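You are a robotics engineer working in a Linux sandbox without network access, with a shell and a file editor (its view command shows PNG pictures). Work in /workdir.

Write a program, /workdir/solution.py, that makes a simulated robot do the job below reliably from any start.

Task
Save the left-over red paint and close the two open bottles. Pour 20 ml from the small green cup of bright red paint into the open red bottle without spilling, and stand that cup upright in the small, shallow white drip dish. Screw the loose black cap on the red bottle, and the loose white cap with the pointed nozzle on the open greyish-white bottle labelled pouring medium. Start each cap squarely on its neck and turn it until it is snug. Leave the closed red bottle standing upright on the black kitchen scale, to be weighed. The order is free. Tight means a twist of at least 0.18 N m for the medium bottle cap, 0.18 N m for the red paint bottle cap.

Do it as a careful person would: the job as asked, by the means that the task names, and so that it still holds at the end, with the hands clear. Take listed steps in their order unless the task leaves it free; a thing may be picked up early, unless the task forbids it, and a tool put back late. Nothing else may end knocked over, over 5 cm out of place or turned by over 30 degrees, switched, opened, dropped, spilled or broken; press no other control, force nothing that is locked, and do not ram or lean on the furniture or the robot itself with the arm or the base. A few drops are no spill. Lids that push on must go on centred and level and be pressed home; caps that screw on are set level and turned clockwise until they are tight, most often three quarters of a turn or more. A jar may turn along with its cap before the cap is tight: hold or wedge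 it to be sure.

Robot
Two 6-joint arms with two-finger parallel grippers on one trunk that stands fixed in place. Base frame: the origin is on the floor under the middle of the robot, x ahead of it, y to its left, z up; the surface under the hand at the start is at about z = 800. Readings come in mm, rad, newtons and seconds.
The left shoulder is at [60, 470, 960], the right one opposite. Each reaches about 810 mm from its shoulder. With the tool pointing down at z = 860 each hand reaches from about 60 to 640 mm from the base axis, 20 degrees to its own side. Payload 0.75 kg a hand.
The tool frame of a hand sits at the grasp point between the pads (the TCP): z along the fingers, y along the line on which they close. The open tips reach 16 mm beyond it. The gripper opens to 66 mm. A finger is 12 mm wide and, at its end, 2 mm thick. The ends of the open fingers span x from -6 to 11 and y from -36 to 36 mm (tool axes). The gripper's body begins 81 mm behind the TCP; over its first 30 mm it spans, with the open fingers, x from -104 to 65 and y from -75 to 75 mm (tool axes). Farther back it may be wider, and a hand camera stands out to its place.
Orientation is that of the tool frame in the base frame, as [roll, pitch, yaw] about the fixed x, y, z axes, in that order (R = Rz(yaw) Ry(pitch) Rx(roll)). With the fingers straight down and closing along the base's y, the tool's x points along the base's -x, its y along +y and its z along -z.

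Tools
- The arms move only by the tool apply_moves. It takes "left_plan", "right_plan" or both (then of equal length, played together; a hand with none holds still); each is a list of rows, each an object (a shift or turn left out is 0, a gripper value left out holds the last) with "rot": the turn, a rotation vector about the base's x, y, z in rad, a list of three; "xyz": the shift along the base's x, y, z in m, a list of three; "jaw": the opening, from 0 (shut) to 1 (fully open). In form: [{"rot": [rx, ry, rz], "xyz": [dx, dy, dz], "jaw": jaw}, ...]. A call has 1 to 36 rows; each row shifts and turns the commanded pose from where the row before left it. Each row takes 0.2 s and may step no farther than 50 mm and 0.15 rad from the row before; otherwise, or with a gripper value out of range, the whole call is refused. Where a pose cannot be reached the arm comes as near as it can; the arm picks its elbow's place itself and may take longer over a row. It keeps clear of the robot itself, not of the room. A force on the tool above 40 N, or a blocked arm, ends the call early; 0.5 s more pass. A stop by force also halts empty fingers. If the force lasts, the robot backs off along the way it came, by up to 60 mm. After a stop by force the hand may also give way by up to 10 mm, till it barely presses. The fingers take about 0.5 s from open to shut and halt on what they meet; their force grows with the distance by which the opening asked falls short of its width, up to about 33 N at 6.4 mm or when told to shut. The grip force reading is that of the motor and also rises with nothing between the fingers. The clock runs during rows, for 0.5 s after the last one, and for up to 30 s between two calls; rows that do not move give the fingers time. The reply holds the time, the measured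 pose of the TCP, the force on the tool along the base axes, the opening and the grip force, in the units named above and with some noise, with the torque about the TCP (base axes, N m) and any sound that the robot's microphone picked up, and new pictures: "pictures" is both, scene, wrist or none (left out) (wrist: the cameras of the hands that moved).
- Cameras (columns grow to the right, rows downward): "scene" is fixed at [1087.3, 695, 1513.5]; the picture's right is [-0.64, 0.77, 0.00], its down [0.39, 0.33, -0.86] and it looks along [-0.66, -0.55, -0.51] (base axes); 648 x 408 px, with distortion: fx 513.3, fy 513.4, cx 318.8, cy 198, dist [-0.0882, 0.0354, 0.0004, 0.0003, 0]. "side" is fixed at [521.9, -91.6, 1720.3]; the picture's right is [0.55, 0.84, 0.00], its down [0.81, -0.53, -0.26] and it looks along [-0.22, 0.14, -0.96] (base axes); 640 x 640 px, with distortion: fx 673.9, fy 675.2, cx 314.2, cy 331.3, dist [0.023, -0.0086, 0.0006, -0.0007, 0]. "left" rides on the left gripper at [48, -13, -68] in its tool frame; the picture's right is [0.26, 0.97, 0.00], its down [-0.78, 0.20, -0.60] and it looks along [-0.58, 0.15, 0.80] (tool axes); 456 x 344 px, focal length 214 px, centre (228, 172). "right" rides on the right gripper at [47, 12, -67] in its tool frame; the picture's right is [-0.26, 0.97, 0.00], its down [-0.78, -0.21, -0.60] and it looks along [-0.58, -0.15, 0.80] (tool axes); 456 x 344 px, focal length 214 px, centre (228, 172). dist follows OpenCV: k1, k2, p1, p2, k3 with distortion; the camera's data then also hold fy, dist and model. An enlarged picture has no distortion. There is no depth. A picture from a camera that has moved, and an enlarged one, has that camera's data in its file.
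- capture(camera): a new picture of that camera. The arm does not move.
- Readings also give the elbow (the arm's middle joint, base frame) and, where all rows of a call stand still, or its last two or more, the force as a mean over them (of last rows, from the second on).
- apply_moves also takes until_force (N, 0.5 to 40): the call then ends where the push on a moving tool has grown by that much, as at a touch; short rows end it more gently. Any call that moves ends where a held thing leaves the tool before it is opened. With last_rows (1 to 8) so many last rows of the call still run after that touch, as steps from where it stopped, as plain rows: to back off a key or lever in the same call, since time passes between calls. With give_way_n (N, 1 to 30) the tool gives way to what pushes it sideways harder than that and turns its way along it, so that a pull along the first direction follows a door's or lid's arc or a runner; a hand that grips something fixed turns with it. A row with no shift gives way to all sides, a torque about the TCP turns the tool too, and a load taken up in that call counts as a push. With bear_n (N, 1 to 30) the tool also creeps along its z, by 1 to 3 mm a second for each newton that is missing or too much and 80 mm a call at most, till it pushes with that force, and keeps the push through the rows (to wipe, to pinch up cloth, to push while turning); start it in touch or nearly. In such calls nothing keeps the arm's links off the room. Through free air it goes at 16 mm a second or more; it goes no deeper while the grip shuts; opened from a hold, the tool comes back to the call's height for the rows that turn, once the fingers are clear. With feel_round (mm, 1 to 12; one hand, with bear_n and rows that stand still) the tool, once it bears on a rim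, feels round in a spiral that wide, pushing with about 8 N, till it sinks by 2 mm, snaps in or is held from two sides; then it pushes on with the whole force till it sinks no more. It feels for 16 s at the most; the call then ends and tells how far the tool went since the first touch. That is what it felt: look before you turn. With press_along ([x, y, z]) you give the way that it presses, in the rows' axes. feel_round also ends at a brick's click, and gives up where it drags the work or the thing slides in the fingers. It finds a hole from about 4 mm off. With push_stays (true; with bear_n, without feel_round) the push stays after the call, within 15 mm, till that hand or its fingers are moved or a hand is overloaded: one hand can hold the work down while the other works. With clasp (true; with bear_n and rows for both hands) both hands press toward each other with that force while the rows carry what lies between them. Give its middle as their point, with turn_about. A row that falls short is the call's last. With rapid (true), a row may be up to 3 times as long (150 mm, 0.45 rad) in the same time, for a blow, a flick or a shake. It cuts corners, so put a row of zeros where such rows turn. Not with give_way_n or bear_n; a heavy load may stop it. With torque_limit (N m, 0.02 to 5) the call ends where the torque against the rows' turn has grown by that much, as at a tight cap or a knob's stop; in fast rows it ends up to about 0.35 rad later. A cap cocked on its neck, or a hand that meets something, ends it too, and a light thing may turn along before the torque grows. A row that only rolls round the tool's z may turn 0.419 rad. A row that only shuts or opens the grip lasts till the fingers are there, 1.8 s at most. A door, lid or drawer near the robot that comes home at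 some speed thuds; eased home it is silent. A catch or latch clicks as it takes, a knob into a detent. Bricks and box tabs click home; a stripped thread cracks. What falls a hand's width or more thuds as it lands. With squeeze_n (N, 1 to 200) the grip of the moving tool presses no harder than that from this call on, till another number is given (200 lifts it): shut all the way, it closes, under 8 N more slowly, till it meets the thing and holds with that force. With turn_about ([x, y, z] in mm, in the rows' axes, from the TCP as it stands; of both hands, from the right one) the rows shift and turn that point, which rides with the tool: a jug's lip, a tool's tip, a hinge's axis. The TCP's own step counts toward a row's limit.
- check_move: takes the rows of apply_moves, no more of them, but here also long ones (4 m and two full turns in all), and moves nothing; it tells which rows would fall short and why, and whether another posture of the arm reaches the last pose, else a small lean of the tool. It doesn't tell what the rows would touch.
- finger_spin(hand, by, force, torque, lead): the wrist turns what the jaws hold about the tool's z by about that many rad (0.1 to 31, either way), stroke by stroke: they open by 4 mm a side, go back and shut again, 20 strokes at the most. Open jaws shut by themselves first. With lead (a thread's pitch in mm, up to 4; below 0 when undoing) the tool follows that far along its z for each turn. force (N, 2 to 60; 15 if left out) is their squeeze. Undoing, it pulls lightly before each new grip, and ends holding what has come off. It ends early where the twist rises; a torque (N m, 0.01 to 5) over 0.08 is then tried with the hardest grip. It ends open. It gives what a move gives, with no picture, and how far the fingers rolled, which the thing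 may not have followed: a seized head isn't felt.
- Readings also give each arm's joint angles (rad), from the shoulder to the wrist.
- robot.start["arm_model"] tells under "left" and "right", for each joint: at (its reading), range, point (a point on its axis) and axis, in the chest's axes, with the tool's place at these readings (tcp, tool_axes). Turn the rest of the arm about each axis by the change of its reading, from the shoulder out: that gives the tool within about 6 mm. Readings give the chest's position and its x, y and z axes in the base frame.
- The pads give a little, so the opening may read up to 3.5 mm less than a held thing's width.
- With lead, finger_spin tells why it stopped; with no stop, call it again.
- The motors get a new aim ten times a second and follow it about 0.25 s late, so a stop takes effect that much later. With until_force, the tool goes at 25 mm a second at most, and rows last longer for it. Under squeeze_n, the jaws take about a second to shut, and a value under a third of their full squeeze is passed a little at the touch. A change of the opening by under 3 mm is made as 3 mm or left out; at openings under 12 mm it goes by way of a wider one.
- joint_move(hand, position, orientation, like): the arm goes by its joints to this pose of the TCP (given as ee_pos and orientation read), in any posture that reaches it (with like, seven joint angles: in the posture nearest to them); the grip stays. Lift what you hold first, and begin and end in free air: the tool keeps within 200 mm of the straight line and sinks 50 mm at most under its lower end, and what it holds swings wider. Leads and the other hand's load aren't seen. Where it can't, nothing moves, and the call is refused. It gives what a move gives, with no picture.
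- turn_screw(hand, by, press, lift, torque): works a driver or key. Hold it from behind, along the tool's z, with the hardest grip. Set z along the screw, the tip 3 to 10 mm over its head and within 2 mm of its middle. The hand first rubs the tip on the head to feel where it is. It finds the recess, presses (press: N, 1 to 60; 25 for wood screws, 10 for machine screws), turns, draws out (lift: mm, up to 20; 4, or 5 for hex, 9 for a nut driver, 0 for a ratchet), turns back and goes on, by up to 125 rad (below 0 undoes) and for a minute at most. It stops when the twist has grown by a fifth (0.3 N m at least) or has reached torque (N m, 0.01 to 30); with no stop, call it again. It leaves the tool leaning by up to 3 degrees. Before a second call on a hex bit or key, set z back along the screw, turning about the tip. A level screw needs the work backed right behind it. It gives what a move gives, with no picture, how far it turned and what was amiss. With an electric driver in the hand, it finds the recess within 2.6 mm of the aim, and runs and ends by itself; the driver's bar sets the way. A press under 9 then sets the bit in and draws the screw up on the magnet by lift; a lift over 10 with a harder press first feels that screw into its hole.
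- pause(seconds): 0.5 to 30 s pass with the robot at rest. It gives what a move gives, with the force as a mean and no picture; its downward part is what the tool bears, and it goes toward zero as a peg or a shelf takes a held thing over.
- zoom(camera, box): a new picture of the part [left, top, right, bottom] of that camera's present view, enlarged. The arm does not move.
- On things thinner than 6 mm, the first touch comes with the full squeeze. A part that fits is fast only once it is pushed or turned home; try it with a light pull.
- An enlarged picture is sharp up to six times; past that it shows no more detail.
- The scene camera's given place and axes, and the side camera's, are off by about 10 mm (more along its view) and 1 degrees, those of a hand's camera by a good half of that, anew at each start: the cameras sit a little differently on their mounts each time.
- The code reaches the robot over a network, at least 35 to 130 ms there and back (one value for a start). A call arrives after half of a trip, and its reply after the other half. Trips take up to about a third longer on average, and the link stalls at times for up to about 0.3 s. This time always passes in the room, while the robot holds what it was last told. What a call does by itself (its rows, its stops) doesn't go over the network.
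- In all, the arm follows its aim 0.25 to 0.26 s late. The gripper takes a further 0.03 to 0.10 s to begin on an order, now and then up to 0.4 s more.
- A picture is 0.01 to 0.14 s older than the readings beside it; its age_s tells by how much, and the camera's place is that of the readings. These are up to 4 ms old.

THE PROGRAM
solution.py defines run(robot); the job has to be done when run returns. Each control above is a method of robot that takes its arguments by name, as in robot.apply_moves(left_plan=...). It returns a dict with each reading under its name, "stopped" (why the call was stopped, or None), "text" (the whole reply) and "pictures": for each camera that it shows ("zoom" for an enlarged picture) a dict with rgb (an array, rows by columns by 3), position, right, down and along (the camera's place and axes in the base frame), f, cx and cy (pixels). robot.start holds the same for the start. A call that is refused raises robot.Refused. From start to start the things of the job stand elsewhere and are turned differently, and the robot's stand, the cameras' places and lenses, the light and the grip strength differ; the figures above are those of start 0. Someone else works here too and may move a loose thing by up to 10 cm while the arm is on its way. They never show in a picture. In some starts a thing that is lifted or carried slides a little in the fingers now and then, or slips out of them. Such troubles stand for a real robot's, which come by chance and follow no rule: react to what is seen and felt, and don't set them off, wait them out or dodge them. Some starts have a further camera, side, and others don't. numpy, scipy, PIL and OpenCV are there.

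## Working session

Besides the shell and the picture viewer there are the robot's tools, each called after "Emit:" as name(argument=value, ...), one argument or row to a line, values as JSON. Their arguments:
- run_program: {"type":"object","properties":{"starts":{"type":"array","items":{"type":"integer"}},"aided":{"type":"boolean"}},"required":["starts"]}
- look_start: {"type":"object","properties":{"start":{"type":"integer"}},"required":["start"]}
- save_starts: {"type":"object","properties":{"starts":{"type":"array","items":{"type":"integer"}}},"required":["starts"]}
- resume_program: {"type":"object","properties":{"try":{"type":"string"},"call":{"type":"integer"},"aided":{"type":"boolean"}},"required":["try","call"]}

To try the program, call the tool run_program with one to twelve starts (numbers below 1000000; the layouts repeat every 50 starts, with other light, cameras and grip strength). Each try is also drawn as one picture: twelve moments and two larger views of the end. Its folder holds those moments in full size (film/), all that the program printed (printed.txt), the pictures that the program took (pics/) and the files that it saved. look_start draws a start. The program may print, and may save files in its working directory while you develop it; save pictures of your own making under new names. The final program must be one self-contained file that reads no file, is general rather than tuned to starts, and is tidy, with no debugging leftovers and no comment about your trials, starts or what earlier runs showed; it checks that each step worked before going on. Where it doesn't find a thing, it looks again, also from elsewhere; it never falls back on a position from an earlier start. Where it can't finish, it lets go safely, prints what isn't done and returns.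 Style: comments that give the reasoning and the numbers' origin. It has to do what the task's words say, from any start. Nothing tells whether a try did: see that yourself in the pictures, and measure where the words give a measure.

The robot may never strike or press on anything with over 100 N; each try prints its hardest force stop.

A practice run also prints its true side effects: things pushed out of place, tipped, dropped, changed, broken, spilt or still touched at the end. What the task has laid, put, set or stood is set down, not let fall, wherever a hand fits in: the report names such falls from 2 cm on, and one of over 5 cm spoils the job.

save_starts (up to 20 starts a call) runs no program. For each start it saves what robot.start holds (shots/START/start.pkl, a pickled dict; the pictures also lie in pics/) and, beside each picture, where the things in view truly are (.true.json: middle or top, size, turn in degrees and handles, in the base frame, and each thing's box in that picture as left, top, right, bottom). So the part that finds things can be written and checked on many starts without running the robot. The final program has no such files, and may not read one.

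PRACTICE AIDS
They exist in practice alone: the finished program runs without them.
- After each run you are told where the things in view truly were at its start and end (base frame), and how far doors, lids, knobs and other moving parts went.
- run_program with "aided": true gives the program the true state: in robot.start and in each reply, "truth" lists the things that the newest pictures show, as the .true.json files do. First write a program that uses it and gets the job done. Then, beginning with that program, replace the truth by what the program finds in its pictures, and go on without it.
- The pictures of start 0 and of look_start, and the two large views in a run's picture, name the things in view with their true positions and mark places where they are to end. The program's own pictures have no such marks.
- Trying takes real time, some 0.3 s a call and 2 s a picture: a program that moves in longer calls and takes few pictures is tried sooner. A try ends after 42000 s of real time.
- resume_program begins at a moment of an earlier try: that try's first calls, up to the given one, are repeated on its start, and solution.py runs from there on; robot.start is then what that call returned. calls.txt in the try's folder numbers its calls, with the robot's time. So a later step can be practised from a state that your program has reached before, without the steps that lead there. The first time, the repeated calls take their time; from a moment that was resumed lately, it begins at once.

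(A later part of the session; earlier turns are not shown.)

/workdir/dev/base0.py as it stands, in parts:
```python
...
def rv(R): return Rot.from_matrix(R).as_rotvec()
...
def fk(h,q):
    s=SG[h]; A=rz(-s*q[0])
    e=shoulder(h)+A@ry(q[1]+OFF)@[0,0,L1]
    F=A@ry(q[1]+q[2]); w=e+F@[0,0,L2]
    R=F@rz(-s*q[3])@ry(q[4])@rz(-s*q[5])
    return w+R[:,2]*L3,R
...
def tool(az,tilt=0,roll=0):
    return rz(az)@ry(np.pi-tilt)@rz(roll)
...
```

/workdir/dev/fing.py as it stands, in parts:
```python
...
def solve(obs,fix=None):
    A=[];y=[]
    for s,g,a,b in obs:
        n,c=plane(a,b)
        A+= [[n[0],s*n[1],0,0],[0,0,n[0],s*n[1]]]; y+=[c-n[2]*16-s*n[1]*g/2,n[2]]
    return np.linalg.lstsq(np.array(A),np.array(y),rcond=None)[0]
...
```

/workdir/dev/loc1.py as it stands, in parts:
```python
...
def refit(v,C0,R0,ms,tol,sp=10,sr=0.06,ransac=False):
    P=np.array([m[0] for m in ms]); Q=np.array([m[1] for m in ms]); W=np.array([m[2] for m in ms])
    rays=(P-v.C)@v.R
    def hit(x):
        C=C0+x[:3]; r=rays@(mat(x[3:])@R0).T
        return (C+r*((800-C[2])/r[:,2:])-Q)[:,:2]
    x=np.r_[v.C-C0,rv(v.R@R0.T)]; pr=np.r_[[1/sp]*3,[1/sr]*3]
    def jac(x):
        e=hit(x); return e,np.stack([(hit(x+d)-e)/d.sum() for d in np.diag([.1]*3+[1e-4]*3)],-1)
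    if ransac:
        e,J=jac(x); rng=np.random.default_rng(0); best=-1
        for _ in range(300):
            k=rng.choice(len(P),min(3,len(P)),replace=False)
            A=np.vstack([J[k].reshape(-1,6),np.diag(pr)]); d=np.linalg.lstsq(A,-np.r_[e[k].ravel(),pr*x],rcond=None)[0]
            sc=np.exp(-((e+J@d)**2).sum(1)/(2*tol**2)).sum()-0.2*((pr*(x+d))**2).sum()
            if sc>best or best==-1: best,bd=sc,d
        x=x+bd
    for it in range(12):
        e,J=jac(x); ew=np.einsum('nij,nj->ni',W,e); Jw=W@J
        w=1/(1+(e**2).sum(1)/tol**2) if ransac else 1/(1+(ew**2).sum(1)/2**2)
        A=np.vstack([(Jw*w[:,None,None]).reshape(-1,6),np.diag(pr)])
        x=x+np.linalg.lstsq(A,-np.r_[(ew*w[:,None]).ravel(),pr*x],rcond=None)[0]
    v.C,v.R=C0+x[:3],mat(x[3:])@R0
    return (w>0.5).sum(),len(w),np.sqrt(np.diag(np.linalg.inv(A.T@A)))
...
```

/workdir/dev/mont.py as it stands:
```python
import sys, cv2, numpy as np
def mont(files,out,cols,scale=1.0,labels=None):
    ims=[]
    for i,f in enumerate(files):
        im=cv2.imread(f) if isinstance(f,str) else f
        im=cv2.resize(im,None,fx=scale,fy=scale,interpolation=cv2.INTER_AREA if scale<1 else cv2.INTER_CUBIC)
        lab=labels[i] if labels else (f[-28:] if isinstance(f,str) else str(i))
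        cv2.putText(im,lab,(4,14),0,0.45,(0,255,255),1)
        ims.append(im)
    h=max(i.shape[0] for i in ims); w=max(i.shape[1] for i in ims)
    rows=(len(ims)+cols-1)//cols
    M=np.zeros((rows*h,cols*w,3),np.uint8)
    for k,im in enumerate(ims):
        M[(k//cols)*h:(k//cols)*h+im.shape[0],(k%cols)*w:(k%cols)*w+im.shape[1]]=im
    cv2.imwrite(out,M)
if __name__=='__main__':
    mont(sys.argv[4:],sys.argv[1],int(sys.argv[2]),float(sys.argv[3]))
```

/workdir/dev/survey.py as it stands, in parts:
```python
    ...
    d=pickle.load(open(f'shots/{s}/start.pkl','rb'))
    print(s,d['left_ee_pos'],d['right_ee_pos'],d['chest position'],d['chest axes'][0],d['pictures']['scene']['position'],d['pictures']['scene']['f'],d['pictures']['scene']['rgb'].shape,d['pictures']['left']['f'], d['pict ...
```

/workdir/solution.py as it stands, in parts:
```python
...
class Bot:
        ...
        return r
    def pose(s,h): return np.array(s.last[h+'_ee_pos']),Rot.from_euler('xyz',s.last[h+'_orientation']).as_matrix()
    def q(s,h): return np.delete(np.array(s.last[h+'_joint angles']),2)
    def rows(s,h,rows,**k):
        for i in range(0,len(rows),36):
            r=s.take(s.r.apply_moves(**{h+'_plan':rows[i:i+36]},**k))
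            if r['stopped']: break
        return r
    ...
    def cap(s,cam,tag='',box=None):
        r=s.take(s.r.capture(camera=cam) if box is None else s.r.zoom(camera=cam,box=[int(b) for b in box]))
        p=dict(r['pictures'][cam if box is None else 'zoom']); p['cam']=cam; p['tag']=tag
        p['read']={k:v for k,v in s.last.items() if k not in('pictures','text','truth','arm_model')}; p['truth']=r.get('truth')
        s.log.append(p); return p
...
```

```bash
mkdir -p /workdir/dev/src; cd /workdir/dev/src; cat > 00_head.py <<'E'
import cv2
import numpy as np
from scipy.optimize import least_squares
from scipy.spatial.transform import Rotation

TABLE_Z = 800.0
UP = np.array([0.0, 0.0, 1.0])


class Trouble(Exception):
    """A step did not work; the text says how that showed."""


E
cat > 10_geom.py <<'E'
# ---------------------------------------------------------------- geometry

def turn(rotvec):
    return cv2.Rodrigues(np.asarray(rotvec, float))[0]


def rotvec(matrix):
    return Rotation.from_matrix(matrix).as_rotvec()


def rot_y(a):
    c, s = np.cos(a), np.sin(a)
    return np.array([[c, 0, s], [0, 1, 0], [-s, 0, c]])


def rot_z(a):
    c, s = np.cos(a), np.sin(a)
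    return np.array([[c, -s, 0], [s, c, 0], [0, 0, 1]])


def norm(v):
    return np.linalg.norm(v, axis=-1)


def unit(v):
    return v / norm(v)[..., None]


def wrap(a):
    return (a + np.pi) % (2 * np.pi) - np.pi


def bearing(v):
    return np.arctan2(v[1], v[0])


def heading(a):
    return np.array([np.cos(a), np.sin(a), 0.0])


def jacobian(f, x, step=1e-5):
    """f(x) and its derivatives, which lie along the last axis."""
    y = f(x)
    return y, np.stack([(f(x + d) - y) / step for d in np.eye(len(x)) * step], -1)


class Pose:
    """A place p (mm) and axes R (as columns)."""

    def __init__(self, p, R=np.eye(3)):
        self.p, self.R = np.array(p, float), np.array(R, float)

    def __mul__(self, other):
        return Pose(self.at(other.p), self.R @ other.R)

    def at(self, local):
        return np.asarray(local, float) @ self.R.T + self.p

    def inverse(self):
        return Pose(-self.R.T @ self.p, self.R.T)

    def shifted(self, d):
        return Pose(self.p + d, self.R)

    def plus(self, x):
        """Shifted by x[:3] and turned about its own place by x[3:]."""
        return Pose(self.p + x[:3], turn(x[3:]) @ self.R)

    def minus(self, other):
        return np.r_[self.p - other.p, rotvec(self.R @ other.R.T)]

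    def turned_about(self, point, rotation):
        return Pose(point + rotation @ (self.p - point), rotation @ self.R)

    @property
    def axis(self):
        return self.R[:, 2]


class View:
    """A picture, freed of distortion, and the pose of its camera."""

    def __init__(self, picture):
        u, _, vt = np.linalg.svd(np.transpose([picture[k] for k in ("right", "down", "along")]))
        self.pose = Pose(picture["position"], u @ vt)
        # The given centre counts from the picture's corner, arrays from the first pixel's middle.
        self.f, self.centre = picture["f"], np.array([picture["cx"], picture["cy"]]) - 0.5
        self.K = np.array([[self.f, 0, self.centre[0]], [0, self.f, self.centre[1]], [0, 0, 1]])
        self.rgb = np.ascontiguousarray(picture["rgb"])
        if picture.get("dist") is not None:
            lens = self.K.copy()
            lens[1, 1] = picture.get("fy", self.f)
            self.rgb = cv2.undistort(self.rgb, lens, np.array(picture["dist"], float), None, self.K)
        self.size = np.array(self.rgb.shape[1::-1])

    def pixels(self, points):
        d = (np.asarray(points, float) - self.pose.p) @ self.pose.R
        return d[..., :2] / np.maximum(d[..., 2:], 1e-3) * self.f + self.centre

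    def rays(self, pixels):
        flat = (np.asarray(pixels, float) - self.centre) / self.f
        return np.concatenate([flat, np.ones_like(flat[..., :1])], -1) @ self.pose.R.T

    def on_level(self, pixels, z):
        rays = self.rays(pixels)
        return self.pose.p + rays * (z - self.pose.p[2]) / rays[..., 2:]

    def inside(self, pixels, margin=2):
        return ((pixels >= margin) & (pixels <= self.size - 1 - margin)).all(-1)

    def level_to_pixels(self, corner, step):
        """Homography from a level grid (columns along y, rows along x) to the picture."""
        return self.K @ self.pose.R.T @ np.transpose([[0, step, 0], [step, 0, 0], corner - self.pose.p])


def sample(image, pixels):
    """Bilinear values of an image at an array of pixels of any shape."""
    flat = pixels.reshape(-1, 2).astype(np.float32)
    rows = np.resize(flat, (len(flat) // 1024 + 1, 1024, 2))
    values = cv2.remap(image, rows, None, cv2.INTER_LINEAR, borderMode=cv2.BORDER_REPLICATE)
    return values.reshape((-1,) + image.shape[2:])[:len(flat)].reshape(pixels.shape[:-1] + image.shape[2:])


E
cat > 20_table.py <<'E'
# ---------------------------------------------------------------- the table top as a map

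class TableMap:
    """The paint marks on the table, seen from above. Any picture that shows some of them can be
    matched to it, which gives that camera's true pose to about half a millimetre."""

    CORNER = np.array([150.0, -620.0, TABLE_Z])  # the map covers all that the hands can reach
    SIZE = np.array([720, 1240])

    def __init__(self, views):
        self.source = views[0].pose
        self.layers = {step: (np.zeros((*self.SIZE // step, 3), np.float32),
                              np.zeros(self.SIZE // step, np.float32)) for step in (1, 2)}
        for view in views:
            self.add(view)

    def add(self, view):
        """Fills what the map still lacks from a picture whose pose is right."""
        for step, (marks, known) in self.layers.items():
            new, valid = self.flatten(view, step)
            gap = valid > known
            marks[gap], known[gap] = new[gap], 1

    def flatten(self, view, step):
        """The picture laid on the table, as local contrast in brightness and two hues; logarithms
        make that the same for any exposure, colour cast and soft shadow."""
        rgb = view.rgb.astype(np.float32)
        grey = rgb.mean(2)
        rays = view.rays(np.stack(np.meshgrid(*map(np.arange, view.size)), -1))
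        steep = -rays[..., 2] / norm(rays)
        grain = (view.pose.p[2] - TABLE_Z) / view.f / np.maximum(steep, 0.01) ** 2  # mm a pixel
        # The table is pale: dark or strongly coloured pixels are the robot and the things on it.
        good = (grey > 0.45 * np.percentile(grey, 85)) & (rgb.min(2) > 0.5 * rgb.max(2))
        good = cv2.erode((good & (steep > 0.35) & (grain < 5)).astype(np.uint8), np.ones((5, 5)), borderValue=0)
        warp = view.level_to_pixels(self.CORNER, step)
        size, flags = tuple(self.SIZE[::-1] // step), cv2.INTER_LINEAR | cv2.WARP_INVERSE_MAP
        valid = cv2.warpPerspective(good * 255, warp, size, flags=flags) > 250
        valid &= np.add.outer(warp[2, 1] * np.arange(size[1]), warp[2, 0] * np.arange(size[0])) + warp[2, 2] > 0
        marks = np.zeros((*valid.shape, 3), np.float32)
        if valid.any():
            rgb = cv2.GaussianBlur(rgb, None, max(0.3, 0.5 * step / np.median(grain[good > 0])))
            x, y, w, h = cv2.boundingRect(valid.astype(np.uint8))
            part = np.s_[y:y + h, x:x + w]
            log = np.log(cv2.warpPerspective(rgb, warp, size, flags=flags)[part] + 8)
            ok = valid[part].astype(np.float32)
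            tones = np.stack([0.7 * log.mean(2), log[..., 0] - log[..., 1], log[..., 2] - log[..., 1]], -1)

            def blurred(mm):
                weight = np.maximum(cv2.GaussianBlur(ok, None, mm / step), 1e-3)
                return cv2.GaussianBlur(tones * ok[..., None], None, mm / step) / weight[..., None]

            # The marks are 2 to 10 mm wide and differ by some 3 % from what lies around them.
            marks[part] = np.tanh((blurred(1 + step / 2) - blurred(4 + 2 * step)) / 0.03) * ok[..., None]
        return marks, valid.astype(np.float32)

    def match(self, view, step, half, reach):
        """Patches of the picture, where they lie in the map, and how sharply each is fixed."""
        marks, valid = self.flatten(view, step)
        chart, known = self.layers[step]
        h, r = half // step, reach // step
        usable = (cv2.blur(valid, (2 * h + 1,) * 2) > 0.6) & (cv2.blur(known, (2 * h + 1,) * 2) > 0.3)
        seen, found, sharpness = [], [], []
        for i, j in np.argwhere(usable[h + r:-h - r:h, h + r:-h - r:h]) * h + h + r:
            score = cv2.matchTemplate(chart[i - h - r:i + h + r + 1, j - h - r:j + h + r + 1],
                                      marks[i - h:i + h + 1, j - h:j + h + 1], cv2.TM_CCORR_NORMED)
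            a, b = np.unravel_index(score.argmax(), score.shape)
            if score[a, b] < 0.3 or min(a, b) == 0 or max(a, b) == 2 * r:
                continue
            w = score[a - 1:a + 2, b - 1:b + 2].astype(float)
            mixed = (w[0, 2] + w[2, 0] - w[0, 0] - w[2, 2]) / 4
            curve = np.array([[2 * w[1, 1] - w[0, 1] - w[2, 1], mixed], [mixed, 2 * w[1, 1] - w[1, 0] - w[1, 2]]])
            values, vectors = np.linalg.eigh(curve)
            if values[0] <= 0:
                continue
            fraction = np.linalg.solve(curve, np.array([w[2, 1] - w[0, 1], w[1, 2] - w[1, 0]]) / 2)
            seen.append(self.CORNER + step * np.array([i, j, 0]))
            found.append(seen[-1] + step * np.r_[np.clip(fraction, -1, 1) + [a - r, b - r], 0])
            # A patch on a straight line is fixed across the line only; the peak's shape tells.
            sharpness.append((vectors * np.sqrt(60 * values / (1.02 - w[1, 1]))).T / step)
        return np.array(seen), np.array(found), np.array(sharpness)

    @staticmethod
    def slide(pose, points):
        """How points of the table move there, as a function of a change of their camera's pose."""
        rays = (points - pose.p) @ pose.R

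        def moved(x):
            camera = pose.plus(x)
            turned = rays @ camera.R.T
            return (camera.p + turned * (TABLE_Z - camera.p[2]) / turned[:, 2:] - points)[:, :2]
        return jacobian(moved, np.zeros(6))[1]

    def locate(self, view, doubt):
        """Corrects view.pose, which may be off by about doubt (mm, rad). Returns the normal matrix
        of the fit and how it depends on the pose of the map's own camera, or None."""
        guess, prior = view.pose, np.diag(1 / np.repeat(doubt, 3))
        stages = [(2, 24, 56), (2, 24, 14)] if doubt[0] > 4 else [(2, 24, 10)]
        for step, half, reach in stages + [(1, 18, 4)]:
            seen, found, sharpness = self.match(view, step, half, reach)
            if len(seen) < 15:
                view.pose = guess
                return None
            J, miss, off = self.slide(view.pose, seen), (found - seen)[:, :2], view.pose.minus(guess)
            x = self.consensus(J, miss, prior, off) if step == 2 else np.zeros(6)
            for _ in range(10):
                left = miss - J @ x
                if step == 1:
                    left = np.einsum("nij,nj->ni", sharpness, left)
                weight = sharpness / (1 + (norm(left) / 2) ** 2)[:, None, None]
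                A = (weight @ J).reshape(-1, 6)
                b = np.einsum("nij,nj->ni", weight, miss).ravel()
                x = np.linalg.solve(A.T @ A + prior ** 2, A.T @ b - prior ** 2 @ off)
            view.pose = view.pose.plus(x)
        view.support = (norm(left) < 2).sum()
        if view.support < max(25, 0.3 * len(seen)):
            view.pose = guess
            return None
        return A.T @ A, A.T @ (weight @ self.slide(self.source, found)).reshape(-1, 6)

    @staticmethod
    def consensus(J, miss, prior, off):
        """The change of pose that most matches agree on, tried from triples of them."""
        def solved(k):
            A = J[k].reshape(-1, 6)
            return np.linalg.solve(A.T @ A + prior ** 2, A.T @ miss[k].ravel() - prior ** 2 @ off)

        def votes(x):
            return np.exp(-norm(miss - J @ x) ** 2 / 18).sum() - 0.2 * norm(prior @ (off + x)) ** 2
        return max(map(solved, np.random.default_rng(0).integers(len(J), size=(300, 3))), key=votes)


E
cat > 30_arm.py <<'E'
# ---------------------------------------------------------------- the arms

class Kinematics:
    """Waist, shoulder, elbow, forearm roll, wrist pitch and wrist roll, with the lengths and
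    ranges that the robot reports (its third joint is a dummy)."""

    def __init__(self, start, name):
        model = start["arm_model"][name]
        points = np.array(model["point"]) + start["chest position"]
        self.side = 1 if name == "left" else -1
        self.shoulder = points[1]
        upper = points[3] - points[1]
        self.upper, self.fore = norm(upper), norm(points[5] - points[3])
        self.hand = norm(np.add(model["tcp"], start["chest position"]) - points[5])
        self.crook = np.arccos(upper[2] / self.upper) - model["at"][1]  # the upper arm is L-shaped
        self.low, self.high = np.delete(model["range"], 2, axis=0).T

    def links(self, q):
        """The elbow, the wrist and the tool's pose."""
        waist = rot_z(-self.side * q[0])
        elbow = self.shoulder + waist @ rot_y(q[1] + self.crook)[:, 2] * self.upper
        fore = waist @ rot_y(q[1] + q[2])
        wrist = elbow + fore[:, 2] * self.fore
        R = fore @ rot_z(-self.side * q[3]) @ rot_y(q[4]) @ rot_z(-self.side * q[5])
        return elbow, wrist, Pose(wrist + R[:, 2] * self.hand, R)

    def forward(self, q):
        return self.links(q)[2]

    def jacobian(self, q):
        here = self.forward(q)
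        return jacobian(lambda x: self.forward(x).minus(here), q)[1]

    def inverse(self, pose, like=None, slack=0.0):
        """Joint angles for the pose, elbow up and nearest to like, or None. The wrist keeps slack
        (mm) of its reach in hand, and the joints 0.1 rad of their ranges for their offsets."""
        w = pose.p - pose.axis * self.hand - self.shoulder
        if not 150 < norm(w) < self.upper + self.fore - 1 - slack:
            return None
        bend = np.arccos((w @ w - self.upper ** 2 - self.fore ** 2) / (2 * self.upper * self.fore))
        lean = np.arctan2(norm(w[:2]), w[2]) - np.arctan2(self.fore * np.sin(bend),
                                                          self.upper + self.fore * np.cos(bend))
        M = (rot_z(bearing(w)) @ rot_y(lean + bend)).T @ pose.R
        like = np.zeros(6) if like is None else like
        options = [np.array([-self.side * bearing(w), lean - self.crook, bend + self.crook,
                             -self.side * np.arctan2(k * M[1, 2], k * M[0, 2]),
                             k * np.arccos(np.clip(M[2, 2], -1, 1)),
                             -self.side * np.arctan2(k * M[2, 1], -k * M[2, 0])]) for k in (1, -1)]
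        q = min(options, key=lambda q: abs(q[3] - like[3]))
        return q if (q > self.low + 0.1).all() and (q < self.high - 0.1).all() else None


class Calibration:
    """Where a hand and its camera truly are, given the motors' readings. The unknowns are an offset
    for each joint, a sag with the lever of the weight for four of them, and the camera's seat."""

    # Spreads of the unknowns: the wrist's joints carry most of the stated 2 to 6 degrees, the
    # camera's seat is off by some 5 mm and half a degree.
    SPREAD = np.r_[0.015, 0.015, 0.02, 0.05, 0.04, 0.05, [0.01] * 4, [5.0] * 3, [0.007] * 3]
    # What such a model leaves unexplained in one picture's pose (mm, rad).
    SLACK = np.repeat([0.5, 0.002], 3)

    def __init__(self, kinematics, mount):
        self.kin, self.mount = kinematics, mount
        self.x = np.zeros(16)
        self.sightings = []  # (joint readings, located camera pose, weight matrix)
        self.fingers = None  # (camera's seat as the fingers show it, weight matrix)

    def error(self, q, x=None):
        x = self.x if x is None else x
        upper, fore = np.sin(q[1] + self.kin.crook), np.sin(q[1] + q[2])
        ahead = (rot_y(q[1] + q[2]) @ rot_z(q[3]) @ rot_y(q[4]))[:, 2]
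        pitch = fore * np.cos(q[3]) * np.cos(q[4]) + np.cos(q[1] + q[2]) * np.sin(q[4])
        levers = [upper + 0.6 * fore + 0.1 * ahead[0], fore + 0.2 * ahead[0],
                  -fore * np.sin(q[3]) * np.sin(q[4]), pitch]
        return x[:6] + np.r_[0, x[6:10] * levers, 0]

    def seat(self, x=None):
        return self.mount.plus((self.x if x is None else x)[10:])

    def camera(self, q, x=None):
        return self.kin.forward(q + self.error(q, x)) * self.seat(x)

    def add(self, q, pose, normal):
        # Neighbouring patches overlap, so a fit is about three times less sure than it seems.
        spread = 9 * np.linalg.inv(normal + 1e-6 * np.eye(6)) + np.diag(self.SLACK ** 2)
        self.sightings.append((q, pose, np.linalg.cholesky(np.linalg.inv(spread)).T))

    def misfit(self, x, shifts=None):
        rows = [x / self.SPREAD]
        for k, (q, pose, weight) in enumerate(self.sightings):
            e = weight @ (self.camera(q, x).minus(pose) - (0 if shifts is None else shifts[k]))
            rows.append(e / (1 + e @ e / 25) ** 0.25)  # one bad fit must not bend the whole model
        if self.fingers:
            rows.append(self.fingers[1] @ self.seat(x).minus(self.fingers[0]))
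        return np.concatenate(rows)

    def refit(self):
        self.x = least_squares(self.misfit, self.x, x_scale=self.SPREAD, max_nfev=6).x


class Arm:
    """Moves one hand to true poses, through the calibration and against the joints' friction."""

    # Half the band (rad) within which a joint's command may move before the joint follows; measured
    # by stepping the joints to and fro.
    PLAY = np.array([0.002, 0.016, 0.007, 0.002, 0.0037, 0.0025])

    def __init__(self, link, name):
        start = link.robot.start
        self.link, self.name = link, name
        self.kin = Kinematics(start, name)
        self.cal = Calibration(self.kin, self.read_pose().inverse() * View(start["pictures"][name]).pose)
        self.lead = np.zeros(6)  # how far each joint's command is ahead of the joint

    def reading(self, what):
        return self.link.readings[f"{self.name}_{what}"]

    def read_pose(self):
        return Pose(self.reading("ee_pos"), Rotation.from_euler("xyz", self.reading("orientation")).as_matrix())

    def read_joints(self, pose=None):
        """The joint readings come in steps of 1.5 mrad; the tool's pose is finer and refines them."""
        q = np.delete(self.reading("joint angles"), 2)
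        weight = 1 / np.repeat([0.1, 0.0004], 3)
        J = self.kin.jacobian(q) * weight[:, None]
        miss = (pose or self.read_pose()).minus(self.kin.forward(q)) * weight
        return q + np.linalg.solve(J.T @ J + np.eye(6) / 0.002 ** 2, J.T @ miss)

    @property
    def joints(self):
        q = self.read_joints()
        return q + self.cal.error(q)

    @property
    def pose(self):
        return self.kin.forward(self.joints)

    @property
    def gap(self):
        return self.reading("finger_gap")

    def send(self, rows, **options):
        """Plays rows; returns why they were stopped, or None."""
        for k in range(0, len(rows), 36):
            stopped = self.link.call("apply_moves", **{f"{self.name}_plan": rows[k:k + 36]}, **options)["stopped"]
            if stopped:
                return stopped
        return None

    def follow(self, path, rest=1, **options):
        """Goes through true joint angles, one set a row. Each joint's command is put ahead by its
        play in the direction in which it is to move."""
        q = self.read_joints()
        command, rows, anchor = q + self.lead, [], q.copy()
        for goal in path:
            goal = goal - self.cal.error(goal - self.cal.error(q))
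            moving = abs(goal - anchor) > 0.0012
            self.lead = np.where(moving, np.sign(goal - anchor) * self.PLAY, self.lead)
            anchor = np.where(moving, goal, anchor)
            step = self.kin.forward(goal + self.lead).minus(self.kin.forward(command))
            parts = int(max(norm(step[:3]) / 49, norm(step[3:]) / 0.148)) + 1
            rows += [{"xyz": list(step[:3] / parts / 1000), "rot": list(step[3:] / parts)}] * parts
            command = goal + self.lead
        stopped = self.send(rows + [{"xyz": [0, 0, 0]}] * rest, **options)
        self.lead = np.clip(command - self.read_joints(), -self.PLAY, self.PLAY)
        if stopped and "until_force" not in options and "torque_limit" not in options:
            raise Trouble(f"the {self.name} arm was stopped: {stopped}")
        return stopped

    @staticmethod
    def eased(steps):
        """Fractions of a way that start and end gently and at no time exceed 1 / steps a row."""
        ramp = np.arange(1, 4) / 4
        speeds = np.r_[ramp, np.ones(max(0, int(np.ceil(steps)) - 3)), ramp[::-1]] if steps > 1 else np.ones(1)
        return np.cumsum(speeds) / speeds.sum()

    def straight(self, start, goal, speed, like):
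        """Joint angles along a straight line at speed (mm/s), or None if it leaves the arm's reach."""
        way, path = goal.minus(start), [like]
        for t in self.eased(max(norm(way[:3]), 250 * norm(way[3:])) / (0.2 * speed)):
            path.append(self.kin.inverse(start.plus(t * way), path[-1]))
            if path[-1] is None or abs(path[-1] - path[-2]).max() > 1:
                return None
        return path[1:]

    def line(self, goal, speed=120, **options):
        path = self.straight(self.pose, goal, speed, self.joints)
        if path is None:
            raise Trouble(f"the {self.name} arm can't reach {goal.p.round()}")
        return self.follow(path, **options)

    def swing(self, goal, speed=200):
        """Goes to joint angles along a straight line in joint space."""
        q = self.joints
        poses = [self.kin.forward(q + t * (goal - q)) for t in np.linspace(0, 1, 9)]
        steps = np.array([b.minus(a) for a, b in zip(poses, poses[1:])])
        length = 8 * max(norm(steps[:, :3]).max(), 290 * norm(steps[:, 3:]).max())
        self.follow([q + t * (goal - q) for t in self.eased(length / (0.2 * speed))])

    def settle(self, goal, within=0.7, point=(0, 0, 0), tries=6):
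        """Takes out what friction has left, for a point given in the tool's frame. The shoulder and
        elbow move in jerks of a millimetre or two, so the last bit is left to the light joints
        at the cost of a few tenths of a degree. Returns the distance that remains."""
        weight, offset = 1 / np.repeat([0.3, 0.005], 3), Pose(point)
        for attempt in range(tries + 1):
            q = self.joints
            here = self.kin.forward(q) * offset
            miss = (goal * offset).minus(here)
            if attempt == tries or norm(miss[:3]) < within and norm(miss[3:]) < 0.012 * max(1, within):
                return norm(miss[:3])
            J = jacobian(lambda x: (self.kin.forward(x) * offset).minus(here), q)[1] * weight[:, None]
            best = None
            for held, jerk in (([1, 2], 0), ([1], 3), ([], 8)):
                damping = np.full(6, 1 / 0.05)
                damping[held] = 1e6
                dq = np.linalg.solve(J.T @ J + np.diag(damping ** 2), J.T @ (miss * weight))
                cost = norm(J @ dq - miss * weight) ** 2 + jerk
                if best is None or cost < best[0]:
                    best = cost, dq
            self.follow([q + best[1]], rest=2)

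    def go(self, goal, speed=120, within=0.7, point=(0, 0, 0)):
        self.line(goal, speed)
        return self.settle(goal, within, point)

    def jaws(self, gap, squeeze=200):
        """Opens to gap (mm) or, at 0, shuts with a force of squeeze (N)."""
        self.send([{"jaw": gap / 66}] + [{"xyz": [0, 0, 0]}] * 3, squeeze_n=squeeze)


E
cat > 40_link.py <<'E'
# ---------------------------------------------------------------- the robot and its cameras

def tool_axes(azimuth, tilt=0.0, roll=0.0):
    """Fingers down, then tilted toward the azimuth; at roll 0 the camera trails behind and below."""
    return rot_z(azimuth) @ rot_y(np.pi - tilt) @ rot_z(roll)


class Link:
    """The robot's controls, with the newest readings kept."""

    def __init__(self, robot):
        self.robot, self.readings = robot, dict(robot.start)

    def call(self, control, **arguments):
        reply = getattr(self.robot, control)(**arguments)
        self.readings.update(reply)
        return reply


class Eyes:
    """Pictures with true camera poses, all in one frame that agrees with the arms."""

    def __init__(self, link, arms):
        self.link, self.arms = link, arms
        pictures = link.robot.start["pictures"]
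        self.lens = {name: View(picture) for name, picture in pictures.items()}
        self.fixed = {name: self.lens[name].pose for name in ("side", "scene") if name in pictures}
        self.table = None

    def camera_pose(self, name):
        return self.fixed[name] if name in self.fixed else self.arms[name].cal.camera(self.arms[name].read_joints())

    def take(self, name, box=None):
        if box is None:
            view = View(self.link.call("capture", camera=name)["pictures"][name])
        else:
            view = View(self.link.call("zoom", camera=name, box=[int(round(b)) for b in box])["pictures"]["zoom"])
        view.name = name
        if name in self.fixed:
            view.pose = self.fixed[name]
        else:
            arm = self.arms[name]
            view.joints = arm.read_joints(view.pose * arm.cal.mount.inverse())
            view.pose = arm.cal.camera(view.joints)
        return view

    def close_up(self, name, point, radius):
        """An enlarged picture of the ball of that radius about a point, or None if out of view."""
        lens = self.lens[name]
        lens.pose = self.camera_pose(name)
        depth = (point - lens.pose.p) @ lens.pose.axis
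        middle = lens.pixels(point)
        if depth < 20 or not lens.inside(middle):
            return None
        # Past six times an enlargement shows nothing more.
        half = np.clip(lens.f * radius / depth / lens.size.min(), 1 / 12, 0.5) * lens.size
        middle = np.clip(middle, half, lens.size - half)
        return self.take(name, np.r_[middle - half, middle + half])

    def look(self, arm):
        """A hand's picture; where it shows enough of the table, it also improves the calibration."""
        view = self.take(arm.name)
        fit = self.table.locate(view, (2, 0.01))
        if fit:
            arm.cal.add(view.joints, view.pose, fit[0])
            arm.cal.refit()
        return view

    def survey(self, park):
        """Maps the table from a fixed camera, then finds that camera's true pose and both arms'
        errors together, from hand pictures in different postures."""
        source = next(iter(self.fixed))
        w, h = self.lens[source].size / 2
        tiles = [self.take(source, (x, y, x + w, y + h)) for x in (0, w) for y in (0, h)]
        self.table = TableMap(tiles)
        views, leans = {name: [] for name in self.arms}, {name: [] for name in self.arms}
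        for name, arm in self.arms.items():
            for (x, y, z), tilt, roll in SURVEY:
                place = np.array([x, y * arm.kin.side, z])
                axes = tool_axes(bearing(place - arm.kin.shoulder), tilt, roll * arm.kin.side)
                arm.swing(arm.kin.inverse(Pose(place, axes)))
                view = self.take(name)
                fit = self.table.locate(view, (12, 0.05))
                if fit:
                    arm.cal.add(view.joints, view.pose, fit[0])
                    views[name].append(view)
                    leans[name].append(np.linalg.solve(fit[0] + 1e-6 * np.eye(6), fit[1]))
            park(arm)
            if len(views[name]) < 2:
                raise Trouble(f"the {name} hand's camera doesn't recognise the table")
        left, right = self.arms["left"].cal, self.arms["right"].cal
        spread = np.repeat([12, 0.017], 3)  # as stated for the fixed cameras

        def misfit(x):
            return np.r_[left.misfit(x[:16], np.array(leans["left"]) @ x[32:]),
                         right.misfit(x[16:32], np.array(leans["right"]) @ x[32:]), x[32:] / spread]
        x = least_squares(misfit, np.zeros(38), x_scale=np.r_[left.SPREAD, right.SPREAD, spread], max_nfev=20).x
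        left.x, right.x = x[:16], x[16:32]
        self.fixed[source] = self.fixed[source].plus(x[32:])
        for tile in tiles:
            tile.pose = self.fixed[source]
        self.table = TableMap(tiles)
        for name, arm in self.arms.items():
            arm.cal.sightings = []
            for view in views[name]:
                view.pose = arm.cal.camera(view.joints)
                fit = self.table.locate(view, (2, 0.01))
                if fit:
                    arm.cal.add(view.joints, view.pose, fit[0])
                    self.table.add(view)
            arm.cal.refit()
        for name in list(self.fixed)[1:]:
            view = self.take(name)
            if self.table.locate(view, (12, 0.02)):
                self.fixed[name] = view.pose
            else:
                del self.fixed[name]
        return tiles + views["left"] + views["right"]


# Survey poses of the left hand (place, tilt, roll), mirrored for the right: high above everything,
# looking at the table from different sides so that each joint's offset shows.
SURVEY = [((330, 250, 1070), -0.35, 0.0), ((360, 90, 1070), 0.0, 1.3),
          ((540, 130, 1080), 0.6, -2.5), ((400, 30, 1100), 0.9, -2.7)]


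E
cd ..; cat > dbg.py <<'E'
# ---- development helpers
import pickle, time, types
np.set_printoptions(suppress=True,precision=2,linewidth=170)
LOG=[]
_take=Eyes.take
def _logged(self,name,box=None):
    v=_take(self,name,box); v.truth=self.link.readings.get('truth'); v.time=self.link.readings.get('time_s'); v.tag=TAG[0]; v.box=box
    v.hands={n:(a.pose.p,a.pose.R,a.gap) for n,a in self.arms.items()}
    LOG.append(v); return v
Eyes.take=_logged
TAG=['']
def plain(o):
    if isinstance(o,Pose): return ('pose',o.p,o.R)
    if isinstance(o,(list,tuple)): return [plain(x) for x in o]
    if isinstance(o,dict): return {k:plain(x) for k,x in o.items()}
    if isinstance(o,View): return {k:plain(x) for k,x in o.__dict__.items() if not k.startswith('_')}
    return o
def dump(extra=None):
    pickle.dump((plain(LOG),plain(extra)),open('log.pkl','wb'))
def truth(link):
    return {t['name']:t for t in link.readings.get('truth') or []}
E
cat > build.sh <<'E'
#!/bin/bash
# build.sh [extra files]: library (+ extras) -> solution.py
cd /workdir; cat dev/src/*.py > dev/lib.py; cat dev/lib.py "$@" > solution.py; python3 -m py_compile solution.py
E
chmod +x build.sh; cat > off.py <<'E'
import sys,pickle,glob,json,time; sys.path.insert(0,'/workdir/dev')
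from lib import *
from mont import mont
np.set_printoptions(suppress=True,precision=2,linewidth=170)
def unplain(o):
    if isinstance(o,tuple) and o[0]=='pose': return Pose(o[1],o[2])
    if isinstance(o,list): return [unplain(x) for x in o]
    if isinstance(o,dict):
        d={k:unplain(x) for k,x in o.items()}
        if 'rgb' in d and 'K' in d:
            v=View.__new__(View); v.__dict__.update(d); return v
        return d
    return o
def load(run):
    a,b=pickle.load(open(run+'/log.pkl','rb')); return unplain(a),unplain(b)
def bgr(v): return v.rgb[...,::-1].copy()
E
cat > e1.py <<'E'
def run(robot):
    link=Link(robot); arms={n:Arm(link,n) for n in ('left','right')}; eyes=Eyes(link,arms)
    T=truth(link)
    def park(arm): arm.swing(arm.kin.inverse(Pose([300,470*arm.kin.side,1130],tool_axes(0))))
    for a in arms.values(): park(a)
    t=time.time(); TAG[0]='survey'; views=eyes.survey(park); print('survey',time.time()-t,[getattr(v,'support',0) for v in views])
    for n in eyes.fixed: print(n,eyes.fixed[n].minus(View(robot.start['pictures'][n]).pose)*[1,1,1,57,57,57])
    sc=np.r_[[57.3]*10,1,1,1,57.3,57.3,57.3]
    for a in arms.values(): print(a.cal.x*sc)
    for n in ['red paint cup','red paint bottle','pouring medium bottle','shallow drip dish','red paint bottle cap','medium bottle cap']:
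        if n not in T: continue
        TAG[0]=n
        for c in eyes.fixed: eyes.close_up(c,np.array(T[n]['centre']),max(T[n]['size'])*.62)
    for h,a in arms.items():
        s=a.kin.side
        for p,tilt,roll,daz in [((350,100,1030),0,0,0),((350,100,1030),0,-2.6,0),((330,250,1000),-0.5,0,0),((400,200,1060),0.5,2.6,1.2),((400,200,1060),1.1,2.8,1.0),((400,150,1060),0.5,2.6,-1.2),((400,150,1080),1.1,-2.8,-1.0),((450,250,1030),0.3,0,0),((450,200,1080),1.0,1.5,0.5),((400,150,1100),1.57,2.9,0.3),((400,150,1100),1.57,1.57,0.3)]:
            p=np.array(p)*[1,s,1]; g=Pose(p,tool_axes(bearing(p-a.kin.shoulder)+daz*s,tilt,roll*s)); q=a.kin.inverse(g)
            if q is None: print('no ik',p,tilt,roll,daz); continue
            a.swing(q); e0=g.minus(a.pose); t0=link.readings['time_s']; r=a.settle(g); t1=link.readings['time_s']-t0
            TAG[0]='pose'; pred=a.cal.camera(a.read_joints()); v=eyes.look(a)
            print(h,q,'first',e0[:3],'left %.1f after %.1fs'%(r,t1),np.degrees(norm(g.minus(a.pose)[3:])).round(1),'pred err',v.pose.minus(pred)*[1,1,1,57,57,57],getattr(v,'support',0))
            if tilt>1.5:
                TAG[0]='finger'
                for c in eyes.fixed: eyes.close_up(c,a.pose.at([0,0,-15]),60)
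        print(a.cal.x*sc)
        a.swing(a.kin.inverse(Pose([400,100*s,1080],tool_axes(-0.8*s,0.6,2.6*s))))
        TAG[0]='own'
        for gap in (66,50,33,16):
            a.jaws(gap); eyes.take(h)
        a.jaws(66)
        park(a)
    dump({n:dict(x=a.cal.x,mount=a.cal.mount,sight=a.cal.sightings) for n,a in arms.items()}|{'T':T})
E
./build.sh dev/dbg.py dev/e1.py
```

```text
(no output)
```

Emit:
run_program(
  starts=[9,3],
  aided=true,
)

```text
start 9: the program ran to its end; ended at 345 s after 210 calls; force stops 0; side effects: none; picture: runs/009_start9/film.png
truly, at the start (base frame, mm): red paint cup middle [391.0, 92.0, 827.0], turned -148.0 degrees; red paint bottle middle [466.0, -33.0, 874.0], turned -18.0 degrees; shallow drip dish middle [577.0, 21.0, 806.0], turned 45.0 degrees; pouring medium bottle middle [562.0, -88.0, 880.0], turned 174.0 degrees; kitchen scale pan top [448.0, 250.0, 818.0], turned -90.0 degrees; red paint bottle cap middle [410.0, -140.0, 808.0], turned -90.0 degrees; turntable middle [450.0, 680.0, 866.0], turned to -0.0 degrees (shut 0.0, open 360.0); medium bottle cap middle [420.0, -250.0, 823.0], turned -90.0 degrees; kitchen scale middle [430.0, 250.0, 809.0], turned -90.0 degrees; kitchen scale tare button middle [344.0, 195.0, 819.0], slid to -0.0 (shut 0.0, open 2.0)
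truly, at the end (base frame, mm): red paint cup middle [391.0, 92.0, 827.0], turned -148.0 degrees; red paint bottle middle [466.0, -33.0, 874.0], turned -18.0 degrees; shallow drip dish middle [577.0, 21.0, 806.0], turned 45.0 degrees; pouring medium bottle middle [562.0, -88.0, 880.0], turned 174.0 degrees; kitchen scale pan top [448.0, 250.0, 818.0], turned -90.0 degrees; small empty cup middle [350.0, -660.0, 827.0], turned -90.0 degrees; turntable middle [450.0, 680.0, 866.0], turned to -0.0 degrees (shut 0.0, open 360.0); medium bottle cap middle [420.0, -250.0, 823.0], turned -90.0 degrees; kitchen scale middle [430.0, 250.0, 809.0], turned -90.0 degrees; kitchen scale tare button middle [344.0, 195.0, 819.0], slid to -0.0 (shut 0.0, open 2.0)
truly, parts that move: turntable turns from 0 (shut) to 360 (open) degrees: -0 at the start, -0 to -0 on the way, -0 at the end; kitchen scale tare button slides from 0 (shut) to 2 (open) mm: -0 at the start, -0 to -0 on the way, -0 at the end; airbrush trigger slides from 0 (shut) to 4 (open) mm: -0 at the start, -0 to -0 on the way, -0 at the end
.35 -0.08  0.54] 196
left [ 0.37 -0.11  1.93  1.14  1.29  1.08] first [ 1.4  -0.49  0.79] left 0.5 after 4.8s 0.3 pred err [ 0.09 -3.91  0.75  0.49  0.73  0.24] 242
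left [ 0.51 -0.18  1.85 -0.    1.17  0.  ] first [-0.36  1.02 -0.65] left 1.9 after 7.0s 0.5 pred err [ 1.65 -2.02  3.28 -0.17  0.59 -0.17] 202
left [ 0.85 -0.32  2.15 -0.99  0.74 -0.19] first [0.04 0.94 1.36] left 0.4 after 3.5s 0.2 pred err [ 0.43 -1.78  1.47  0.    0.6   0.06] 94
left [ 0.97 -0.37  2.52  0.8  -0.75  2.74] first [34.85 73.59 23.52] left 0.7 after 9.1s 0.9 pred err [ 2.35 -0.21 -0.45  0.61  1.19 -0.89] 176
left [ 0.97 -0.37  2.52  0.8  -0.75 -2.21] first [-0.91  1.38  2.88] left 0.5 after 2.3s 0.2 pred err [-1.47 -0.79 -0.01  0.2   0.04  0.  ] 0
[-0.11  0.56 -1.81 -0.36  0.61 -1.14  0.07  0.2  -0.69  0.03 -0.78 -0.21 -2.46  0.08 -0.03  0.02]
right [0.91 0.4  1.12 0.   1.62 0.  ] first [-1.69  0.04  8.07] left 0.1 after 5.9s 0.1 pred err [ 0.05  0.01 -0.07  0.01  0.09 -0.13] 221
right [0.91 0.4  1.12 0.   1.62 2.6 ] first [  1.28   1.22 -17.6 ] left 0.6 after 5.9s 0.3 pred err [ 0.51  0.15 -0.15  0.23  0.1  -0.08] 208
right [ 0.68  0.31  1.43 -0.    1.9  -0.  ] first [ 0.58 -0.06 -6.54] left 1.3 after 7.1s 0.2 pred err [ 0.17 -1.06 -0.37  0.05 -0.13 -0.01] 285
right [ 0.89  0.17  1.44 -0.5   1.47 -1.15] first [-0.22 -0.34  1.26] left 0.6 after 3.5s 0.5 pred err [ 0.7  -0.53  0.38  0.18 -0.03 -0.04] 246
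right [ 1.09  0.09  1.82 -1.16  1.28 -0.98] first [-0.32 -0.35 -1.84] left 0.1 after 3.5s 0.3 pred err [ 0.99 -0.62  0.68  0.23  0.02 -0.02] 244
right [0.55 0.28 1.27 0.49 1.5  2.27] first [-0.91 -0.04  2.46] left 0.7 after 4.7s 0.6 pred err [ 0.64  0.37  0.3   0.04 -0.05 -0.1 ] 230
right [0.37 0.17 1.65 1.14 1.29 1.08] first [ 0.23 -0.39  0.37] left 1.0 after 7.0s 0.3 pred err [ 0.48 -0.25  0.94  0.12 -0.04  0.01] 177
right [0.51 0.1  1.57 0.   1.17 0.  ] first [ 1.23  0.66 -1.06] left 0.3 after 2.3s 0.6 pred err [ 1.26 -0.28  0.66 -0.05 -0.03 -0.15] 158
right [ 0.85 -0.04  1.87 -0.99  0.75 -0.19] first [ 0.97 -0.65  0.58] left 0.3 after 5.9s 0.1 pred err [ 1.    0.25  1.35 -0.03 -0.07 -0.06] 39
right [ 0.97 -0.09  2.24  0.8  -0.75  2.74] first [ 34.42 -72.77  32.5 ] left 2.2 after 10.7s 0.2 pred err [ 1.49 -0.38  1.8   0.24  0.14  0.08] 117
right [ 0.97 -0.09  2.24  0.8  -0.75 -2.21] first [ 0.81  0.71 -9.65] left 0.6 after 5.9s 0.3 pred err [ 1.   -0.16  0.53  0.17  0.07 -0.  ] 0
[ 0.09 -0.    0.08 -1.66  0.7  -2.17  0.04 -0.25  0.05 -0.03 -9.75 -0.19 14.03  0.11  0.41 -0.06]

start 3: the program ran to its end; ended at 342 s after 200 calls; force stops 0; side effects: none; picture: runs/009_start3/film.png
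truly, at the start (base frame, mm): red paint cup middle [317.0, 128.0, 827.0], turned 21.0 degrees; red paint bottle middle [376.0, -22.0, 874.0], turned 168.0 degrees; shallow drip dish middle [458.0, 130.0, 806.0], turned -11.0 degrees; pouring medium bottle middle [497.0, -123.0, 880.0], turned 178.0 degrees; kitchen scale pan top [398.0, 300.0, 818.0], turned -90.0 degrees; red paint bottle cap middle [360.0, -90.0, 808.0], turned -90.0 degrees; medium bottle cap middle [370.0, -200.0, 823.0], turned -90.0 degrees; kitchen scale tare button middle [294.0, 245.0, 819.0], slid to -0.0 (shut 0.0, open 2.0); kitchen scale middle [380.0, 300.0, 809.0], turned -90.0 degrees
truly, at the end (base frame, mm): red paint cup middle [317.0, 128.0, 827.0], turned 21.0 degrees; red paint bottle middle [376.0, -22.0, 874.0], turned 168.0 degrees; shallow drip dish middle [458.0, 130.0, 806.0], turned -11.0 degrees; pouring medium bottle middle [497.0, -123.0, 880.0], turned 178.0 degrees; kitchen scale pan top [398.0, 300.0, 818.0], turned -90.0 degrees; small empty cup middle [300.0, -610.0, 827.0], turned -90.0 degrees; kitchen scale middle [380.0, 300.0, 809.0], turned -90.0 degrees; turntable middle [400.0, 730.0, 866.0], turned to -0.0 degrees (shut 0.0, open 360.0); kitchen scale tare button middle [294.0, 245.0, 819.0], slid to -0.0 (shut 0.0, open 2.0); medium bottle cap middle [370.0, -200.0, 823.0], turned -90.0 degrees; turntable base middle [400.0, 730.0, 826.0], turned -90.0 degrees; empty pouring cup middle [620.0, 520.0, 842.0], turned -90.0 degrees; air hose middle [591.0, -565.0, 804.0]
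truly, parts that move: kitchen scale tare button slides from 0 (shut) to 2 (open) mm: -0 at the start, -0 to -0 on the way, -0 at the end; turntable turns from 0 (shut) to 360 (open) degrees: -0 at the start, -0 to -0 on the way, -0 at the end; airbrush trigger slides from 0 (shut) to 4 (open) mm: -0 at the start, -0 to -0 on the way, -0 at the end
 [0.37 0.17 1.65 1.14 1.29 1.08] first [-0.43 -1.95 -2.43] left 0.4 after 4.8s 0.6 pred err [-0.38 -0.9  -1.15  0.11  0.21 -0.27] 293
left [ 0.51  0.1   1.57  0.    1.17 -0.  ] first [ 2.27  0.07 -1.6 ] left 1.6 after 7.1s 0.2 pred err [ 0.93  0.62 -0.84 -0.02  0.23 -0.19] 201
left [ 0.85 -0.05  1.87 -0.99  0.75 -0.19] first [-0.51  0.57 -2.55] left 0.6 after 4.8s 0.4 pred err [ 1.07 -0.5   0.99 -0.16  0.05 -0.19] 91
left [ 0.97 -0.09  2.24  0.8  -0.75  2.74] first [-1.46  0.53  0.31] left 0.1 after 5.9s 0.2 pred err [-0.78 -3.44  1.27 -0.06  0.1  -0.32] 134
left [ 0.97 -0.09  2.24  0.8  -0.75 -2.21] first [  0.97  -1.91 -11.2 ] left 0.1 after 3.6s 0.2 pred err [ 0.56 -0.49  0.9  -0.   -0.1   0.  ] 0
[-1.76 -0.86  0.62  4.43  1.08  1.02  0.26 -0.33  0.17  0.06  7.3   1.04 -4.44  0.07  0.08 -0.04]
right [ 0.91  0.39  1.12 -0.    1.62  0.  ] first [-2.88  0.49  9.83] left 2.0 after 7.2s 0.4 pred err [ 0.12  0.43  0.32 -0.    0.14  0.  ] 278
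right [ 0.91  0.39  1.12 -0.    1.62  2.6 ] first [  3.76   2.5  -12.73] left 0.3 after 7.1s 0.7 pred err [-1.38 -0.7   0.4   0.03 -0.31 -0.01] 254
right [0.68 0.31 1.43 0.   1.9  0.  ] first [-0.48 -0.31  6.04] left 0.4 after 1.2s 0.4 pred err [ 0.34  0.31 -0.19 -0.1  -0.12 -0.08] 330
right [ 0.89  0.17  1.44 -0.5   1.47 -1.15] first [1.48 0.67 5.07] left 0.5 after 1.1s 0.6 pred err [ 0.12  0.46  0.    0.06 -0.03 -0.25] 337
right [ 1.09  0.09  1.82 -1.16  1.28 -0.98] first [-0.31 -0.28 -3.4 ] left 0.7 after 3.6s 0.4 pred err [ 0.2   0.5   0.51  0.21 -0.2  -0.16] 322
right [0.55 0.28 1.27 0.49 1.5  2.27] first [-0.61 -0.62  0.89] left 0.6 after 2.4s 0.2 pred err [-0.62  0.08 -0.28 -0.15 -0.09  0.1 ] 294
right [0.37 0.17 1.65 1.14 1.29 1.08] first [-1.36 -0.24 -1.28] left 0.7 after 3.6s 0.2 pred err [ 0.35 -0.27 -0.29  0.08  0.16  0.18] 249
right [ 0.51  0.1   1.57 -0.    1.17  0.  ] first [ 1.01  0.17 -0.44] left 0.2 after 2.3s 0.3 pred err [ 0.51  0.09 -0.26  0.1   0.03  0.05] 157
right [ 0.85 -0.05  1.87 -0.99  0.75 -0.19] first [ 0.38 -0.09 -0.48] left 0.7 after 3.6s 0.3 pred err [ 0.84 -1.83 -1.25  0.31  0.03  0.15] 73
right [ 0.97 -0.09  2.24  0.8  -0.75  2.74] first [ 36.23 -73.34  32.31] left 2.5 after 10.7s 0.4 pred err [-0.33  0.9   0.09  0.21  0.2   0.18] 180
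right [ 0.97 -0.09  2.24  0.8  -0.75 -2.21] first [-0.47 -2.11  3.92] left 0.5 after 3.6s 0.3 pred err [-0.11  0.58  0.64  0.    0.04  0.07] 0
[  0.69  -0.21   0.22  -1.75   0.26  -0.73   0.16  -0.21   0.16   0.18 -15.43  -3.29  11.71   0.62   0.13  -0.02]
```

```bash
cd /workdir; cat > dev/t.py <<'E'
import sys; sys.path.insert(0,'dev')
from base0 import *
np.set_printoptions(suppress=True,precision=1,linewidth=170,sign=' ',floatmode='fixed')
for run,s in (('008_start21',21),('008_start3',3)):
    L=pickle.load(open(f'runs/{run}/log.pkl','rb')); d=pickle.load(open(f'shots/{s}/start.pkl','rb'))
    p0,R0=fk('left',np.delete(d['arm_model']['left']['at'],2)); print(p0,d['left_orientation'])
    for k in '012':
        E=[]
        for l in L:
            if l['tag']!='rand'+k: continue
            p,R=fk('left',l['qc']); Rm=Rot.from_euler('xyz',l['o']).as_matrix(); Rc=R@R0.T@tool(0)
            E.append(np.r_[p-l['p'],rv(R@Rm.T)*1000,rv(Rc@Rm.T)*1000, rv(Rm.T@Rc)*1000])
        print(k,np.mean(E,0))
E
python3 dev/t.py
cat > dev/t2.py <<'E'
from off import *
V,X=load('runs/009_start3')
ims=[]
for v in V:
    if v.tag=='finger':
        h=max(v.hands,key=lambda n:v.hands[n][0][0]); T=Pose(*v.hands[h][:2]); im=(255*(bgr(v)/255.)**.6).astype(np.uint8)
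        for x in(-6,6):
            for y in(-33,33):
                P=v.pixels(T.at([[x,y,16],[x,y,0],[x,y,-30]]))
                for p in P: cv2.circle(im,tuple(np.round(p).astype(int)),2,(0,255,0),-1)
        if v.name=='side': ims.append(im)
mont(ims,'dev/m1.png',4,.75)
E
PYTHONPATH=dev python3 dev/t2.py
```

```text
[  278.2    83.9  1154.7] [3.13, -0.005, -3.141]
0 [  1.3  -3.2   1.9   4.8 -22.8  -1.7  -8.6 -19.5  -0.5  -7.2 -20.1   0.8]
1 [  4.5  -4.4  -2.0   9.1 -29.5  -1.7  -2.9 -22.7  -0.6 -18.1 -14.1   0.9]
2 [  2.2  -3.3   4.6   2.5 -28.2  13.8  -7.7 -25.3   5.0 -15.5 -21.9   1.7]
[  270.4   105.9  1155.2] [3.131, -0.005, 3.14]
0 [  1.1  -2.2   3.4   1.4 -23.0  -1.5 -10.5 -19.6   0.6  -5.9 -21.4  -0.3]
1 [  3.9  -4.0  -1.2   7.4 -27.5  -0.4  -3.1 -21.0   1.6 -16.5 -13.4  -1.3]
2 [  2.4  -2.9   4.7   1.1 -26.3  13.9  -8.4 -22.8   6.5 -14.8 -20.3  -0.8]Traceback (most recent call last):
  File "/workdir/dev/t2.py", line 1, in <module>
    from off import *
  File "/workdir/dev/off.py", line 2, in <module>
    from lib import *
  File "/workdir/dev/lib.py", line 1, in <module>
    import cv2
ModuleNotFoundError: No module named 'cv2'
```

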